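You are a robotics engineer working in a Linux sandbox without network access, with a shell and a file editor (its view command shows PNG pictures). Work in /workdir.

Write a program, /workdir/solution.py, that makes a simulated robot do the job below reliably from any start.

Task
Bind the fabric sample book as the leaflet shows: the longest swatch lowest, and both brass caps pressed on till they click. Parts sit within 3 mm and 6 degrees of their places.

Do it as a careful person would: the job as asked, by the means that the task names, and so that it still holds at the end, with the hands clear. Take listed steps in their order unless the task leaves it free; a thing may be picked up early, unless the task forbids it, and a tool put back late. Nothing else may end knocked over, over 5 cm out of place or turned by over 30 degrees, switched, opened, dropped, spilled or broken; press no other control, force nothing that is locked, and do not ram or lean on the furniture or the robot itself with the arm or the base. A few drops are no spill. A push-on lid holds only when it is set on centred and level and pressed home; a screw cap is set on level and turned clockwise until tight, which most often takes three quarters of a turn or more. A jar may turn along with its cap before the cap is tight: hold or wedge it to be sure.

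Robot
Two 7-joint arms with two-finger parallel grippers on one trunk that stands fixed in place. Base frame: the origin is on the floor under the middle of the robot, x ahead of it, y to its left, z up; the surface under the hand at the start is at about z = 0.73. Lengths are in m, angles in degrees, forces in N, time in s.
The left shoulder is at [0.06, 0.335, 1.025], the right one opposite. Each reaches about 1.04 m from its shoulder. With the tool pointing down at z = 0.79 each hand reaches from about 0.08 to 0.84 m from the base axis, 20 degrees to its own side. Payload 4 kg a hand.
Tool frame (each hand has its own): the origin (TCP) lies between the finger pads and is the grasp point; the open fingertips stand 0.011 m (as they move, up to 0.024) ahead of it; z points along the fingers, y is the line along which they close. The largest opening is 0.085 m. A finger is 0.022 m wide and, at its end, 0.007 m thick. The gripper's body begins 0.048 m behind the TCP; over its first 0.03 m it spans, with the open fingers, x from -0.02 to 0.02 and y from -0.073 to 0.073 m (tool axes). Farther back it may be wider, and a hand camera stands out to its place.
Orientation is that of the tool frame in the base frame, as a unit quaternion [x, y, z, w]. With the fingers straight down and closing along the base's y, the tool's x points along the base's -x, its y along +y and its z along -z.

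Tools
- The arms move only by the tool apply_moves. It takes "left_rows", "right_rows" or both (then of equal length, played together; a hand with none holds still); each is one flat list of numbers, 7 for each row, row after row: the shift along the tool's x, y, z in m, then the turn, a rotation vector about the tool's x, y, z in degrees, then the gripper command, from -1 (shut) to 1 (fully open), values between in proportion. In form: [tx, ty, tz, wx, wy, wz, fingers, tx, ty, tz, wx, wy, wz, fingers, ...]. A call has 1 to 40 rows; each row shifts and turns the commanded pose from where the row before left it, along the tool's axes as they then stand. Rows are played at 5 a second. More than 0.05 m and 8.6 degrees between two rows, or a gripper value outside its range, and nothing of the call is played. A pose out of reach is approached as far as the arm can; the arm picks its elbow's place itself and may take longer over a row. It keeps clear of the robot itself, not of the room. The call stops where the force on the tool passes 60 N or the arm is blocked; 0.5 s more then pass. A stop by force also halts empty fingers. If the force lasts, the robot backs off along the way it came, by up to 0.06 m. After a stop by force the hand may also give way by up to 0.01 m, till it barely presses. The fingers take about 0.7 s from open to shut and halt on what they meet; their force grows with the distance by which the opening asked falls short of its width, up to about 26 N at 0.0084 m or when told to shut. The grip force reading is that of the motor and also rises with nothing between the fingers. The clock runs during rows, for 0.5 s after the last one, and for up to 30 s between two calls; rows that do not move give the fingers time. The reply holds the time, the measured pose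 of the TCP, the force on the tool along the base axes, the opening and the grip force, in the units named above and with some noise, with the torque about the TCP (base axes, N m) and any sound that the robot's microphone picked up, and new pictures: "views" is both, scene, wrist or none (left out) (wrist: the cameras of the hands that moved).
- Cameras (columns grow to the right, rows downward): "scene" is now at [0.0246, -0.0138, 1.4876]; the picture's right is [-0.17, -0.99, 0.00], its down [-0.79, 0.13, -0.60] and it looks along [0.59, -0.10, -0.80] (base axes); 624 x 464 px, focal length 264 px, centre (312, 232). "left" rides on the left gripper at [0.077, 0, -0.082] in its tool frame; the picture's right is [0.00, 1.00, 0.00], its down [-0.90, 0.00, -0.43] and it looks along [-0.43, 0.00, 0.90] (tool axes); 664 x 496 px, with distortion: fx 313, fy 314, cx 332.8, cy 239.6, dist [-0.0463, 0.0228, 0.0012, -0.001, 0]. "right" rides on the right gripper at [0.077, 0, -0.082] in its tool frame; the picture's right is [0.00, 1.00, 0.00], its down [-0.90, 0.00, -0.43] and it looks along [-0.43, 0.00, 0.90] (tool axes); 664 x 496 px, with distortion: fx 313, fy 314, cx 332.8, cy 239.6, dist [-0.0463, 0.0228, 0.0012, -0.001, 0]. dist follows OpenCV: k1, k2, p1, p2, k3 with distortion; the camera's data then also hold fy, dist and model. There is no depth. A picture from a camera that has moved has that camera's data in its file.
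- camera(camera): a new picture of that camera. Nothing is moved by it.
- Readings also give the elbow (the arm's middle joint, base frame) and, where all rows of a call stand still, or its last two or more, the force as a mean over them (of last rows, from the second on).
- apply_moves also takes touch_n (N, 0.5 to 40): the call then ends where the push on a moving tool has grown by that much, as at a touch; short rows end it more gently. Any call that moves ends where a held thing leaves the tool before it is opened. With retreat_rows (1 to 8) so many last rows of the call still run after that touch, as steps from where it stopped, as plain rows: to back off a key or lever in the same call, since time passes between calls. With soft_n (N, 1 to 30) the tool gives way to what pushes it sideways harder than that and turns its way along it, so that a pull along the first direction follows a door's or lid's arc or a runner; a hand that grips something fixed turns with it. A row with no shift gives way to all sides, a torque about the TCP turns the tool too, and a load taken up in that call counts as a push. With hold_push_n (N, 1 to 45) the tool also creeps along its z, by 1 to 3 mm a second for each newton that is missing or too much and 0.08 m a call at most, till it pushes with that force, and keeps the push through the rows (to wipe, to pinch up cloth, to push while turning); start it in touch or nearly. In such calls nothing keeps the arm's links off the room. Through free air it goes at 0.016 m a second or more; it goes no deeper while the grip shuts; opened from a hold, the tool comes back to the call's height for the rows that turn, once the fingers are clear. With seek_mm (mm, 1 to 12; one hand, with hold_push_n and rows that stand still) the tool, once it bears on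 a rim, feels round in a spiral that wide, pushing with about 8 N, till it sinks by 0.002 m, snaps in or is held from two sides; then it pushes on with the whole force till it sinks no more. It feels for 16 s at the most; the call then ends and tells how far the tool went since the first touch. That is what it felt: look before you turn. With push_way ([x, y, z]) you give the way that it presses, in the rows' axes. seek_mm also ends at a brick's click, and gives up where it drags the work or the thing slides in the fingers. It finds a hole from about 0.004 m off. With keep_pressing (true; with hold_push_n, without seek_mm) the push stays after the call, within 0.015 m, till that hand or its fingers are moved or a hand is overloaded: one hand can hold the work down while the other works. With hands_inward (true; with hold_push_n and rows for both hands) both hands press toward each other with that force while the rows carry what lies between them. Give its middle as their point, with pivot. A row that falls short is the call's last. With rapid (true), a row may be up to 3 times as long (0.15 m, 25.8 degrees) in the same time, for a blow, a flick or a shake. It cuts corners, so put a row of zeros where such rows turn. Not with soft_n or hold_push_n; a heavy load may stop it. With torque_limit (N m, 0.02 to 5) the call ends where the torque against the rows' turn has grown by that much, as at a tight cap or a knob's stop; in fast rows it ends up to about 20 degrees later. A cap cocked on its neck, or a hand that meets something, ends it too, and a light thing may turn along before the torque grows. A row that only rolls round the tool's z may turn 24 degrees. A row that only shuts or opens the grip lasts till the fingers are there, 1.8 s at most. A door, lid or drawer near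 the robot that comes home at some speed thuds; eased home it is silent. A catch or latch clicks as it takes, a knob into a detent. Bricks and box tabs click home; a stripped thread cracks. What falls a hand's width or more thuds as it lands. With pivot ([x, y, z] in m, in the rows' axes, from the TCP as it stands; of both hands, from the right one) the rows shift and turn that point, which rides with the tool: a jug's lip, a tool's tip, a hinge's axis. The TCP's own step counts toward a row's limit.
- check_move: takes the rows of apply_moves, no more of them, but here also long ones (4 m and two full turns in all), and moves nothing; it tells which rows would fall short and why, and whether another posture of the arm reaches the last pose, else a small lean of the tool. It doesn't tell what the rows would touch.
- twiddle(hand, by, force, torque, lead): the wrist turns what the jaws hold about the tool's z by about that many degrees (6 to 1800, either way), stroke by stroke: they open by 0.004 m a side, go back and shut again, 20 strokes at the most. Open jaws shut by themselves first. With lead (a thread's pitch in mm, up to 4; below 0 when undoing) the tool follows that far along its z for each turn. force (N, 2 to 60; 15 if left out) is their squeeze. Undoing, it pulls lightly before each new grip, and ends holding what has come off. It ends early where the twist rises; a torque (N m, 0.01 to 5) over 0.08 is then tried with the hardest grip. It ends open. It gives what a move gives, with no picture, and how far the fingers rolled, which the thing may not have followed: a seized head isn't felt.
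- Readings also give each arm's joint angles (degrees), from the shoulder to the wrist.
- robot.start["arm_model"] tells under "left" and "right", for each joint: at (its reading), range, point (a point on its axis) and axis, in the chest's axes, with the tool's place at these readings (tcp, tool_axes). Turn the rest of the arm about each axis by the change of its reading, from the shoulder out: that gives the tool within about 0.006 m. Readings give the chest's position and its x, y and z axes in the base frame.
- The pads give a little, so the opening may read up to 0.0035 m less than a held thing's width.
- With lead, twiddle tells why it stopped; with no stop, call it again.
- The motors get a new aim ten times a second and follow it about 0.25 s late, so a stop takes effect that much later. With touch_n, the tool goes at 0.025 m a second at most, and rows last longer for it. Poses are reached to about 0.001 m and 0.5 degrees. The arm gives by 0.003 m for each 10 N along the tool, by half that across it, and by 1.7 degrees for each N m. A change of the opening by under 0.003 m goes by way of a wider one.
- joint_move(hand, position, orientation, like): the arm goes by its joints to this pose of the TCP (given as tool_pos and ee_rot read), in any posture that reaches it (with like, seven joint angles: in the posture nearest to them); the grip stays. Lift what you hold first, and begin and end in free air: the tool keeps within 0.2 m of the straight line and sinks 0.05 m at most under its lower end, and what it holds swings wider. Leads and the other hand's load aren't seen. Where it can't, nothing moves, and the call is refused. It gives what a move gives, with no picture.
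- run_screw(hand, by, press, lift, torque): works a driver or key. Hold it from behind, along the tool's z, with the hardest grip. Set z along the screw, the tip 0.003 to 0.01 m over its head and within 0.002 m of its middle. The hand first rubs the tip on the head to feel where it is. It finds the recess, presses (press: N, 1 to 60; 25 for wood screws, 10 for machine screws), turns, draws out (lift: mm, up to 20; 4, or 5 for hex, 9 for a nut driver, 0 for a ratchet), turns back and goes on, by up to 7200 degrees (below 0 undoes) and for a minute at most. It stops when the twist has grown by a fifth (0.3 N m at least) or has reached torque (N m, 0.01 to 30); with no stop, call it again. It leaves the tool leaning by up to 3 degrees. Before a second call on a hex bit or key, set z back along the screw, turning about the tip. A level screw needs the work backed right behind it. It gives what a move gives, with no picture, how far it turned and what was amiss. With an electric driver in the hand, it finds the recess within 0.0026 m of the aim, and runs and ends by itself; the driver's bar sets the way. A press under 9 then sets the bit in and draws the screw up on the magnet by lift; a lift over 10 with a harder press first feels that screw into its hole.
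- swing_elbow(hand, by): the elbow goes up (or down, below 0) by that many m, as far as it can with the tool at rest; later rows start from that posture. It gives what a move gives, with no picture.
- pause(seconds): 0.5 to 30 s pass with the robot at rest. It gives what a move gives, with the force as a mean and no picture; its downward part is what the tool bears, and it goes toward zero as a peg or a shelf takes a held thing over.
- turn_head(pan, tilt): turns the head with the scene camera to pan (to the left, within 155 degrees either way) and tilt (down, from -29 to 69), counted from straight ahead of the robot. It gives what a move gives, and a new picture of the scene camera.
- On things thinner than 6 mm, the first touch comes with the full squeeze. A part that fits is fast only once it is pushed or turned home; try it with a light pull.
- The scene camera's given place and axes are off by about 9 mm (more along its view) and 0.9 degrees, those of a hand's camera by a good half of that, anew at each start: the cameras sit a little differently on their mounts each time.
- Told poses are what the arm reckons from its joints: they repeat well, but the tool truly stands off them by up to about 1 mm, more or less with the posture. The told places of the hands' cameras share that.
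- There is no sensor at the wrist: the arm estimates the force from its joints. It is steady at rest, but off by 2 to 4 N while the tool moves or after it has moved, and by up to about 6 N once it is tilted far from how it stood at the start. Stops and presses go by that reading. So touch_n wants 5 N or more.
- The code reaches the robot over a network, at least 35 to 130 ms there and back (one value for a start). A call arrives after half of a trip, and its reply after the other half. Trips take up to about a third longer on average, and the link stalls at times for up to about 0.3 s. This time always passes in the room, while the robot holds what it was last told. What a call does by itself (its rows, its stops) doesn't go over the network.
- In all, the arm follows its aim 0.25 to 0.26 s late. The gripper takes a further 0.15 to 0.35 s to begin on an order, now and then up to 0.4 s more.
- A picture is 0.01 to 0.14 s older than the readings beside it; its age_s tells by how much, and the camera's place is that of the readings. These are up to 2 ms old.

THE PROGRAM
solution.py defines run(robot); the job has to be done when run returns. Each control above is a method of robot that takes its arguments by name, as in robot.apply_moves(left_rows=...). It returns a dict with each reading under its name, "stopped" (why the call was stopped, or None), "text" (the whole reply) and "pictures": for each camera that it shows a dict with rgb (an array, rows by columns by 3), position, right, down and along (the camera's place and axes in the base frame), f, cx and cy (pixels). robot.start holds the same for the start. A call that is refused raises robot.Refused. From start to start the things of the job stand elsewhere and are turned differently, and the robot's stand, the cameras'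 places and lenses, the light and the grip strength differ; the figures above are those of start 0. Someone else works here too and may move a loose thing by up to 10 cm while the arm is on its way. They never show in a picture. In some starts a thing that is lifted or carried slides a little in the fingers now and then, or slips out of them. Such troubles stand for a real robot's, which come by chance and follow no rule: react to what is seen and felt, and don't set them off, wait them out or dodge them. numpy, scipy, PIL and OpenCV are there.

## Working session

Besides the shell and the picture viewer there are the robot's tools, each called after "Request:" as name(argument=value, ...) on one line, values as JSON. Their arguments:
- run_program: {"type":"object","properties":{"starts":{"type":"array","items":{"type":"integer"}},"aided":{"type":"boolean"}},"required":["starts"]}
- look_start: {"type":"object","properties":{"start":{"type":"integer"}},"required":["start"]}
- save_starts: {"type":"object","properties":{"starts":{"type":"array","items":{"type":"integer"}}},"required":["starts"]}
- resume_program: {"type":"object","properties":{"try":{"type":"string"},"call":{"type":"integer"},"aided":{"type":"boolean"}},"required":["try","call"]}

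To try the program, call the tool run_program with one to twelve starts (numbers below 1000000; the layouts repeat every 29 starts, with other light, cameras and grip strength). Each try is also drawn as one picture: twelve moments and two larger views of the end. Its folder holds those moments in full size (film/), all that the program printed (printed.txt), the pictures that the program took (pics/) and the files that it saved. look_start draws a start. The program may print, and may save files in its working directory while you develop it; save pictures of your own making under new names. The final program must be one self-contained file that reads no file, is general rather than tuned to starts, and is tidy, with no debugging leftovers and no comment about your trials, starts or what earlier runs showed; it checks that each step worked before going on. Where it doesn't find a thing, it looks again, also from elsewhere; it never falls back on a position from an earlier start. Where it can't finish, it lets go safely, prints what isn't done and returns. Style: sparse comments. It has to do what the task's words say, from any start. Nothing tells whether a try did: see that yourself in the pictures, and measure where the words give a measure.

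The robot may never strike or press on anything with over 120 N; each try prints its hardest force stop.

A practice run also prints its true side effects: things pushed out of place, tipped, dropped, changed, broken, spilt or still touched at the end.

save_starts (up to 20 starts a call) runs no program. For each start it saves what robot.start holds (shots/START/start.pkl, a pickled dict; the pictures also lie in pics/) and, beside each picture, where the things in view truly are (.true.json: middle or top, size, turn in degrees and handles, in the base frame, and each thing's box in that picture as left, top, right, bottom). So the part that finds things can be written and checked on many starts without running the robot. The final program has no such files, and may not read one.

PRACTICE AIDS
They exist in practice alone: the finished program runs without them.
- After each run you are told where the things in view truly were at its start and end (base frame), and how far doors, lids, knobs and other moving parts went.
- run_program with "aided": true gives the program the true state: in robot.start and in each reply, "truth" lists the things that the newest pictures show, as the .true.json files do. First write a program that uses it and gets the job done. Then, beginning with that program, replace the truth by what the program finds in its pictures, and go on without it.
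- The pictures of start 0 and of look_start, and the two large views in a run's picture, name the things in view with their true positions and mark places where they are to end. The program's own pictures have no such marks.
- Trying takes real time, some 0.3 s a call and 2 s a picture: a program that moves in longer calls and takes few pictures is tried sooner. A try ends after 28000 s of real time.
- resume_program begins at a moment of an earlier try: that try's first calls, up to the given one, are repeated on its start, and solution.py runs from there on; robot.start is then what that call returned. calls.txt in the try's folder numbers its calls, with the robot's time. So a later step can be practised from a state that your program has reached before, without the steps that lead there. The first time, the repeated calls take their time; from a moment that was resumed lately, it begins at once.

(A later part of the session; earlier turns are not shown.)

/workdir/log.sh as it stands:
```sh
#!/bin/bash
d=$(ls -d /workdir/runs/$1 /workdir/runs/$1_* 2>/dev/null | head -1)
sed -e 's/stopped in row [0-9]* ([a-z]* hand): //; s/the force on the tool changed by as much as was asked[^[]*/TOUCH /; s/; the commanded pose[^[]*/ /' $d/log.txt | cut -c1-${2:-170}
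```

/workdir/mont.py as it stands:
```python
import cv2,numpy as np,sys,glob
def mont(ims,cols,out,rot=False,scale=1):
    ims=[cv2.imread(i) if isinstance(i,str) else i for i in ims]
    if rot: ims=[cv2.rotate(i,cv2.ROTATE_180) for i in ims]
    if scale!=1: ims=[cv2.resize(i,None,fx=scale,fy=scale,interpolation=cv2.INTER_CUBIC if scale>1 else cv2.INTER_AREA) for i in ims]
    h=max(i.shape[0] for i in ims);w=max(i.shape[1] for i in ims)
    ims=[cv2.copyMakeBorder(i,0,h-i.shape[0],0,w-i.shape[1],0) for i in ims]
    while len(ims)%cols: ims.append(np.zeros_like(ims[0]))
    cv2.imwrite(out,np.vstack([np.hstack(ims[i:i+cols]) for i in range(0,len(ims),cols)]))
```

```bash
cd /workdir && grep -H "slide " runs/02*/log.txt | sed 's/runs\///; s/log.txt//' | cut -c1-150; ls runs/023_start10 | grep -v "^v[0-9]"; awk '{ if (length($0)>125) c++ } END {print c, "long lines"}' src/*.py; awk 'length($0)>125 {print FILENAME": "FNR": "length($0)}' src/*.py
```

```text
021_start25/:    slide blue swatch right ang [-2. -0.  0.] wanted [130.  -5.] went [130.  -5.]
021_start25/:    slide posts left ang [ 0. 10. -0.] wanted [-0. 15.] went [ 0. 15.]
021_start25/:    slide blue swatch right ang [-2. -0.  0.] wanted [20. -1.] went [19. -1.]
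021_start25/:    slide posts left ang [ 2. 10.  0.] wanted [ 11. -10.] went [ 11. -10.]
021_start25/:    slide posts left ang [ 3. 10. -0.] wanted [-1. 15.] went [-1. 16.]
021_start31/:    slide blue swatch right ang [ 2. -0.  0.] wanted [55.  3.] went [55.  4.]
021_start31/:    slide posts right ang [-0. 10.  0.] wanted [-11. -11.] went [-11. -11.]
021_start31/:    slide yellow swatch right ang [-1. -0.  0.] wanted [55. -1.] went [55. -1.]
021_start31/:    slide posts right ang [-0. 10. -0.] wanted [ -0. -15.] went [  0. -16.]
021_start31/:    slide grey swatch right ang [-2. -0.  0.] wanted [-20.   1.] went [-20.   0.]
021_start31/:    slide posts right ang [-2. 10.  0.] wanted [ -1. -15.] went [ -1. -15.]
021_start31/:    slide clamp bar right ang [90. 20.  0.] wanted [90.  1.] went [90.  0.]
022_start13/:    slide posts left ang [-0. 10.  0.] wanted [ -0. -30.] went [ -0. -28.]
022_start13/:    slide grey swatch left ang [-1. -0.  0.] wanted [-60.   1.] went [-62.   1.]
022_start13/:    slide posts left ang [ 1. 10.  0.] wanted [-100.    4.] went [-99.   3.]
022_start20/:    slide posts right ang [ 0. 10.  0.] wanted [  0. -25.] went [ -1. -23.]
022_start20/:    slide posts right ang [ 3. 10.  0.] wanted [-85.   1.] went [-82.   3.]
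022_start20/:    slide clamp bar left ang [-0. -0.  0.] wanted [25. -0.] went [28.  1.]
022_start20/:    slide clamp bar left ang [-1. -0.  0.] wanted [15. -0.] went [18. -1.]
022_start26/:    slide posts right ang [ 5. 25.  0.] wanted [-12.  10.] went [-10.   9.]
022_start26/:    slide posts right ang [ 6. 25.  0.] wanted [  4. -40.] went [  4. -37.]
022_start26/:    slide pink swatch left ang [-87.  15.   0.] wanted [-90.  -9.] went [-94.  -8.]
022_start26/:    slide posts right ang [ 8. 25.  0.] wanted [-3. 25.] went [-4. 22.]
022_start26/:    slide posts right ang [ 7. 25. -0.] wanted [-12.   9.] went [-10.   7.]
022_start26/:    slide red swatch right ang [ 7. -0.  0.] wanted [60.  7.] went [62.  8.]
022_start4/:    slide posts left ang [ 0. 10. -0.] wanted [-11.  11.] went [-9. 10.]
023_start10/:    slide posts left ang [ 2. 10. -0.] wanted [-20. -22.] went [-19. -21.]
023_start10/:    slide red swatch right ang [-4. -0.  0.] wanted [15. -1.] went [18. -1.]
023_start10/:    slide posts left ang [ 2. 10.  0.] wanted [60.  2.] went [58.  2.]
023_start13/:    slide posts left ang [-2. 10.  0.] wanted [ 0. 15.] went [ 0. 13.]
023_start13/:    slide posts left ang [-1. 10.  0.] wanted [15. -0.] went [14. -0.]
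023_start13/:    slide posts left ang [-0. 10.  0.] wanted [ -0. -25.] went [  0. -24.]
023_start26/:    slide posts right ang [ 5. 25. -0.] wanted [-27.  23.] went [-25.  21.]
023_start26/:    slide red swatch right ang [ 4. -0.  0.] wanted [60.  4.] went [63.  4.]
023_start26/:    slide posts right ang [ 5. 25.  0.] wanted [60.  2.] went [58.  2.]
023_start26/:    slide clamp bar left ang [-10.  15.  -0.] wanted [ 6. 40.] went [ 6. 43.]
023_start26/:    slide posts right ang [ 4. 25. -0.] wanted [  2. -25.] went [  2. -23.]
025_start3/:    slide post cap left ang [-1. -0.  0.] wanted [ -0. -15.] went [  0. -18.]
calls.txt
film
film.png
log.txt
pics
printed.txt
solution.py
22 long lines
src/a_geom.py: 133: 131
src/e_know.py: 38: 131
src/e_know.py: 48: 128
src/e_know.py: 55: 134
src/e_know.py: 135: 133
src/e_know.py: 136: 131
src/e_know.py: 170: 133
src/f_hand.py: 87: 134
src/f_hand.py: 170: 127
src/g_plan.py: 54: 127
src/g_plan.py: 89: 137
src/g_plan.py: 92: 126
src/g_plan.py: 93: 131
src/g_plan.py: 113: 130
src/g_plan.py: 136: 131
src/g_plan.py: 144: 128
src/g_plan.py: 180: 130
src/h_job.py: 191: 133
src/h_job.py: 205: 130
src/h_job.py: 209: 133
src/h_job.py: 279: 126
src/h_job.py: 393: 127
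```

```bash
cd /workdir && python - <<'E'
from mont import *
mont([f'shots/{s}/pics/000_scene.png' for s in (0,5,12,20)],2,'v/a.png')
E
ls shots/0/pics; ./log.sh 025_start12 120 | sed -n '/v73 /,/not found/p' | cut -c1-100 | head -40
```

```text
000_left.json
000_left.png
000_left.true.json
000_right.json
000_right.png
000_right.true.json
000_scene.json
000_scene.png
000_scene.true.json
 v73 [392] left search t=453.9 j=[28, 43, -5, 77, 25, 40, -47]
 v74 [395] left examine_cap t=457.0 j=[33, 44, 1, 92, 29, 24, -56]
 v75 [398] left examine_cap t=458.7 j=[47, 38, 10, 109, 33, 16, -70]
 v76 [401] left examine_cap t=460.8 j=[20, 40, 0, 102, 33, 16, -51]
 v77 [404] left examine_cap t=462.7 j=[25, 52, -5, 75, 29, 33, -50]
 v78 [407] left examine_cap t=464.6 j=[41, 51, 0, 76, 29, 35, -63]
    examine_cap False truth [([0.746, -0.341, 0.006], -40.0, 0)]
 v79 [410] left search t=467.3 j=[42, 42, -2, 78, 27, 43, -61]
 v80 [413] left search t=469.9 j=[33, 41, -5, 79, 27, 42, -54]
 v81 [416] left search t=473.5 j=[54, 26, 2, 107, 33, 35, -78]
 v82 [421] right search t=481.4 j=[17, 30, 8, 101, 1, 24, -12]
 v83 [426] left search t=490.2 j=[70, 51, 8, 58, 18, 61, -73]
 v84 [429] left search t=494.8 j=[9, 30, -2, 100, 14, 24, -23]
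 v85 [434] right search t=503.1 j=[69, 50, 6, 59, 20, 61, -74]
 v86 [437] right search t=507.2 j=[2, 41, -31, 85, 17, 40, 14]
 v87 [440] right search t=509.7 j=[9, 46, -29, 71, 18, 47, 12]
 v88 [443] right search t=513.3 j=[15, 27, -27, 107, 17, 29, -1]
 v89 [446] right search t=517.7 j=[-22, 43, -38, 83, 14, 46, 36]
 v90 [449] right search t=520.7 j=[-37, 23, -47, 120, 6, 28, 38]
 v91 [454] left search t=527.1 j=[30, 41, 19, 77, 6, 54, -69]
 v92 [457] left search t=530.2 j=[48, 22, 25, 114, 14, 41, -85]
 v93 [460] left search t=534.8 j=[19, 45, -22, 74, 14, 43, 8]
 v94 [463] left search t=537.5 j=[11, 46, -24, 71, 13, 47, 16]
 v95 [466] left search t=541.0 j=[18, 26, -23, 107, 12, 29, 1]
 v96 [471] right search t=548.3 j=[20, 40, 2, 77, 21, 56, -80]
 v97 [474] right search t=551.3 j=[33, 21, 5, 113, 25, 44, -96]
 v98 [479] left search t=558.0 j=[-13, 39, -23, 84, 0, 44, 47]
 v99 [482] left search t=561.1 j=[-26, 19, -32, 120, -8, 29, 54]
Trying again to press a cap on till it clicks: the post cap was not found.
```

View /workdir/v/a.png

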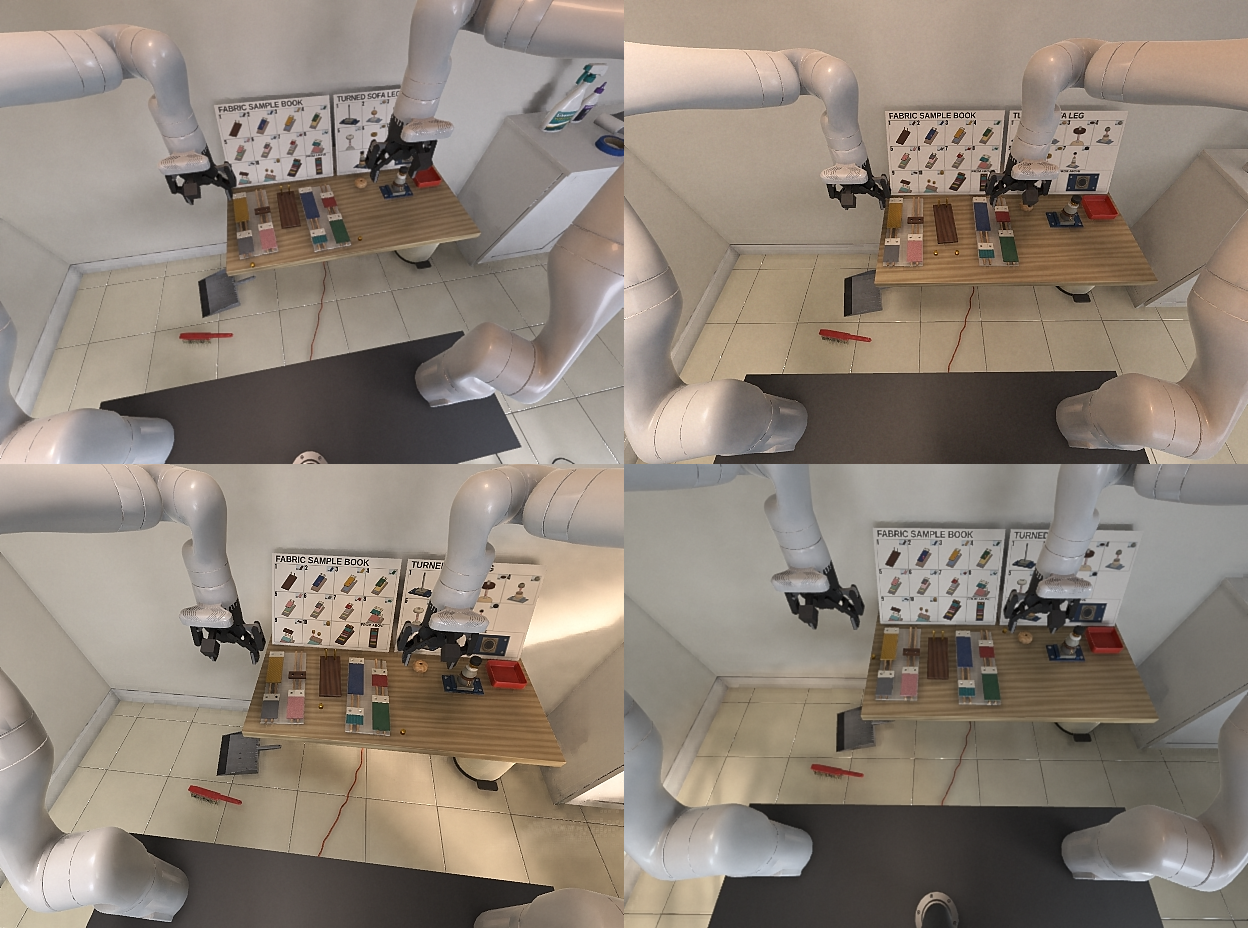

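```bash
cd /workdir && awk 'length($0)>120 {print FILENAME":"FNR":"$0}' src/*.py | cut -c5-
```

```text
a_geom.py:133:    return np.vstack([carry(pose, corners_of(CAP) if part is CAP else spread(part, (20 if part is LEAFLET else 6) * MM, part.high))
b_view.py:73:        points = np.stack(np.broadcast_arrays(self.corner[0] + steps[None], self.corner[1] + steps[:, None], height), -1)
d_find.py:74:    return [pair for pair in itertools.combinations(holes, 2) if 0.5 < np.linalg.norm(pair[0] - pair[1]) / HOLE_PITCH < 1.5]
d_find.py:124:    """The share of the plate that has the dull red-brown of the board and the bar; the board's middle may be covered."""
e_know.py:38:                for pose in holed_poses(view, table, SWATCHES[0], pair) if is_even(view, pose) for plate in tint_names(view, pose)]
e_know.py:48:    rough = sorted((fit([outline_of(part)], pose, [view], sigma, (4, 2)) for pose in guesses), key=lambda result: -result.score)
e_know.py:55:    guesses = [pose for pair in hole_pairs(view, table) for slant in slants for pose in holed_poses(view, table, plate, pair, *slant)]
e_know.py:69:    return slanted if not found or slanted and tilt_of(slanted.pose) > 15 and slanted.score > found.score + 0.06 else found
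e_know.py:100:    return [frame(middle, turn=Rotation.from_euler("ZY", turn, degrees=True)) @ frame(-UP * CAP.high / 2) for turn in turns]
e_know.py:135:        points = [view.raised(point + UP * 8 * MM, near[2]) for point, _ in cap_guesses(view, table) if is_brass(view, frame(point))]
e_know.py:136:        points = sorted((point for point in points if np.linalg.norm(point - near) < 0.03), key=lambda p: np.linalg.norm(p - near))
e_know.py:170:        mates = {part: inverse(pose) @ place for part, place in left.items() if abs((inverse(pose) @ place)[1, 3]) < 1.5 * ROW_PITCH}
f_hand.py:87:        return all(float(way) < 5 * MM and float(turn) < 4 for way, turn in re.findall(r"short by ([\d.]+) m and ([\d.]+) deg", text))
f_hand.py:170:        return View(reply["pictures"][self.side], self.pose, self.width + (5 * MM if self.load else 0), self.mount, self.white)
f_hand.py:202:        same = [index for index, place in enumerate(places) if gap(place, pose) < 0.03 and angle_between(place, pose) < 20]
g_plan.py:54:    return 3 * strain ** 2 + abs(heading) / 300 + abs(tool[1, 3] - hand.shoulder[1]) + 1.5 * failures if strain < 1 else np.inf
g_plan.py:87:    """Ways to hold the part: a cost, its pose, the tool's pose on it, the depth, and whether the grip suits the posts."""
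g_plan.py:89:    for turn, depth in itertools.product(turns, np.array([3, 0.5, -1.5] if part in SWATCHES else [-2] if part is CAP else [1, -2]) * MM):
g_plan.py:92:        best_lean, best_back = (10, -0.4 * (part.front + part.back)) if part in SWATCHES and depth < 1 * MM else (20, 15 * MM)
g_plan.py:93:        for (angle, righting), lean, back in itertools.product(rightings(part, pose), (20, 27, 13, 34, 6, 41, 0, -10, -20), backs):
g_plan.py:96:            yield cost, pose, righting @ hold(part, lean, back, depth), depth, lean >= 0 and back < 70 * MM and angle == 0
g_plan.py:113:            shallow = np.interp(part.high + depth - lift, np.array([0.5, 1.8, 3, 4.5, 9]) * MM, [HOPELESS, DOUBTFUL, 3.5, 1.5, 0])
g_plan.py:114:            options.append((cost + 0.5 * rank + shallow, Grasp(hand, part, pose, shifted(tool, UP * lift), opening, direct)))
g_plan.py:136:            beside = np.linalg.norm(np.maximum(np.abs(carry(inverse(tool), middle)) - [11 * MM, 1, finger_reach(2 * CAP.half)], 0))
g_plan.py:144:            cost = totals[best] + effort(hand, tool, tried) + abs(lean - 14) / 30 + abs(back) / 0.006 + (beside - depth) / 0.005
g_plan.py:180:    for (_, shift), hand, turn, lean in itertools.product(slides(BOARD, board, 8, others, bounds), hands, (0, 180), (10, 25, 40)):
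g_plan.py:202:        cost += effort(grasp.hand, grasp.tool, before) + effort(grasp.hand, shifted(grasp.tool, shift)) + 1.5 * len(before)
g_plan.py:204:            cost += max(crowding(shifted(grasp.tool, share * shift), grasp.opening, grasp.opening / 2, obstacles[grasp.part])
h_job.py:85:            view = hand.look_from(hand.viewpoint(carry(frame(middle, heading), [-0.06, 0, 0]), distance, heading, lean), 0.0)
h_job.py:162:        levels = self.supports(part, found.pose)[-1:] or [table + on_plate * (REST.high - REST.low), table + REST_HEIGHT]
h_job.py:175:        others = [*carry(self.board, np.vstack([HOLES + UP * z for z in np.linspace(0, POST_HEIGHT, 7)])), *self.mirages]
h_job.py:191:        spots += [(spot, 0.28) for spot in sorted(grid((0.47, 0.66), (-0.24, 0, 0.24), [0]), key=lambda s: np.linalg.norm(s - here))]
h_job.py:194:                poses = [(hand, hand.viewpoint(spot + UP * hand.table, distance, heading, lean)) for hand in self.calibrated]
h_job.py:205:        spots = [spot for spot in middle + EXAMINATION if spot[1] == middle[1] or self.bounds[0, 1] < spot[1] < self.bounds[1, 1]]
h_job.py:209:            rounds.append((hand, [pose for pose in poses if hand.strain(pose) < 1 and clearance(pose, 0.085, 0.085, obstacles) > 0]))
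h_job.py:279:        cost, grasp, release = choose_turnover(self.hands, pose, places or [frame(pose[:3, 3])], self.obstacles(), self.tried)
h_job.py:301:        found = refit(view, part, guesses, slack(3, 0.5, 1, 1) if part is CAP else slack(3, 4, 1 if part is BAR else 4, 3))
h_job.py:349:        board, by_book, by_part = self.board, self.loose() + self.fixtures + [(part, pose)], self.solids() + self.fixtures
h_job.py:393:        if not hand.grips(part) or not across - (0.45 if part in SWATCHES else 3) * MM < hand.width < 2 * part.half + 2.5 * MM:
```

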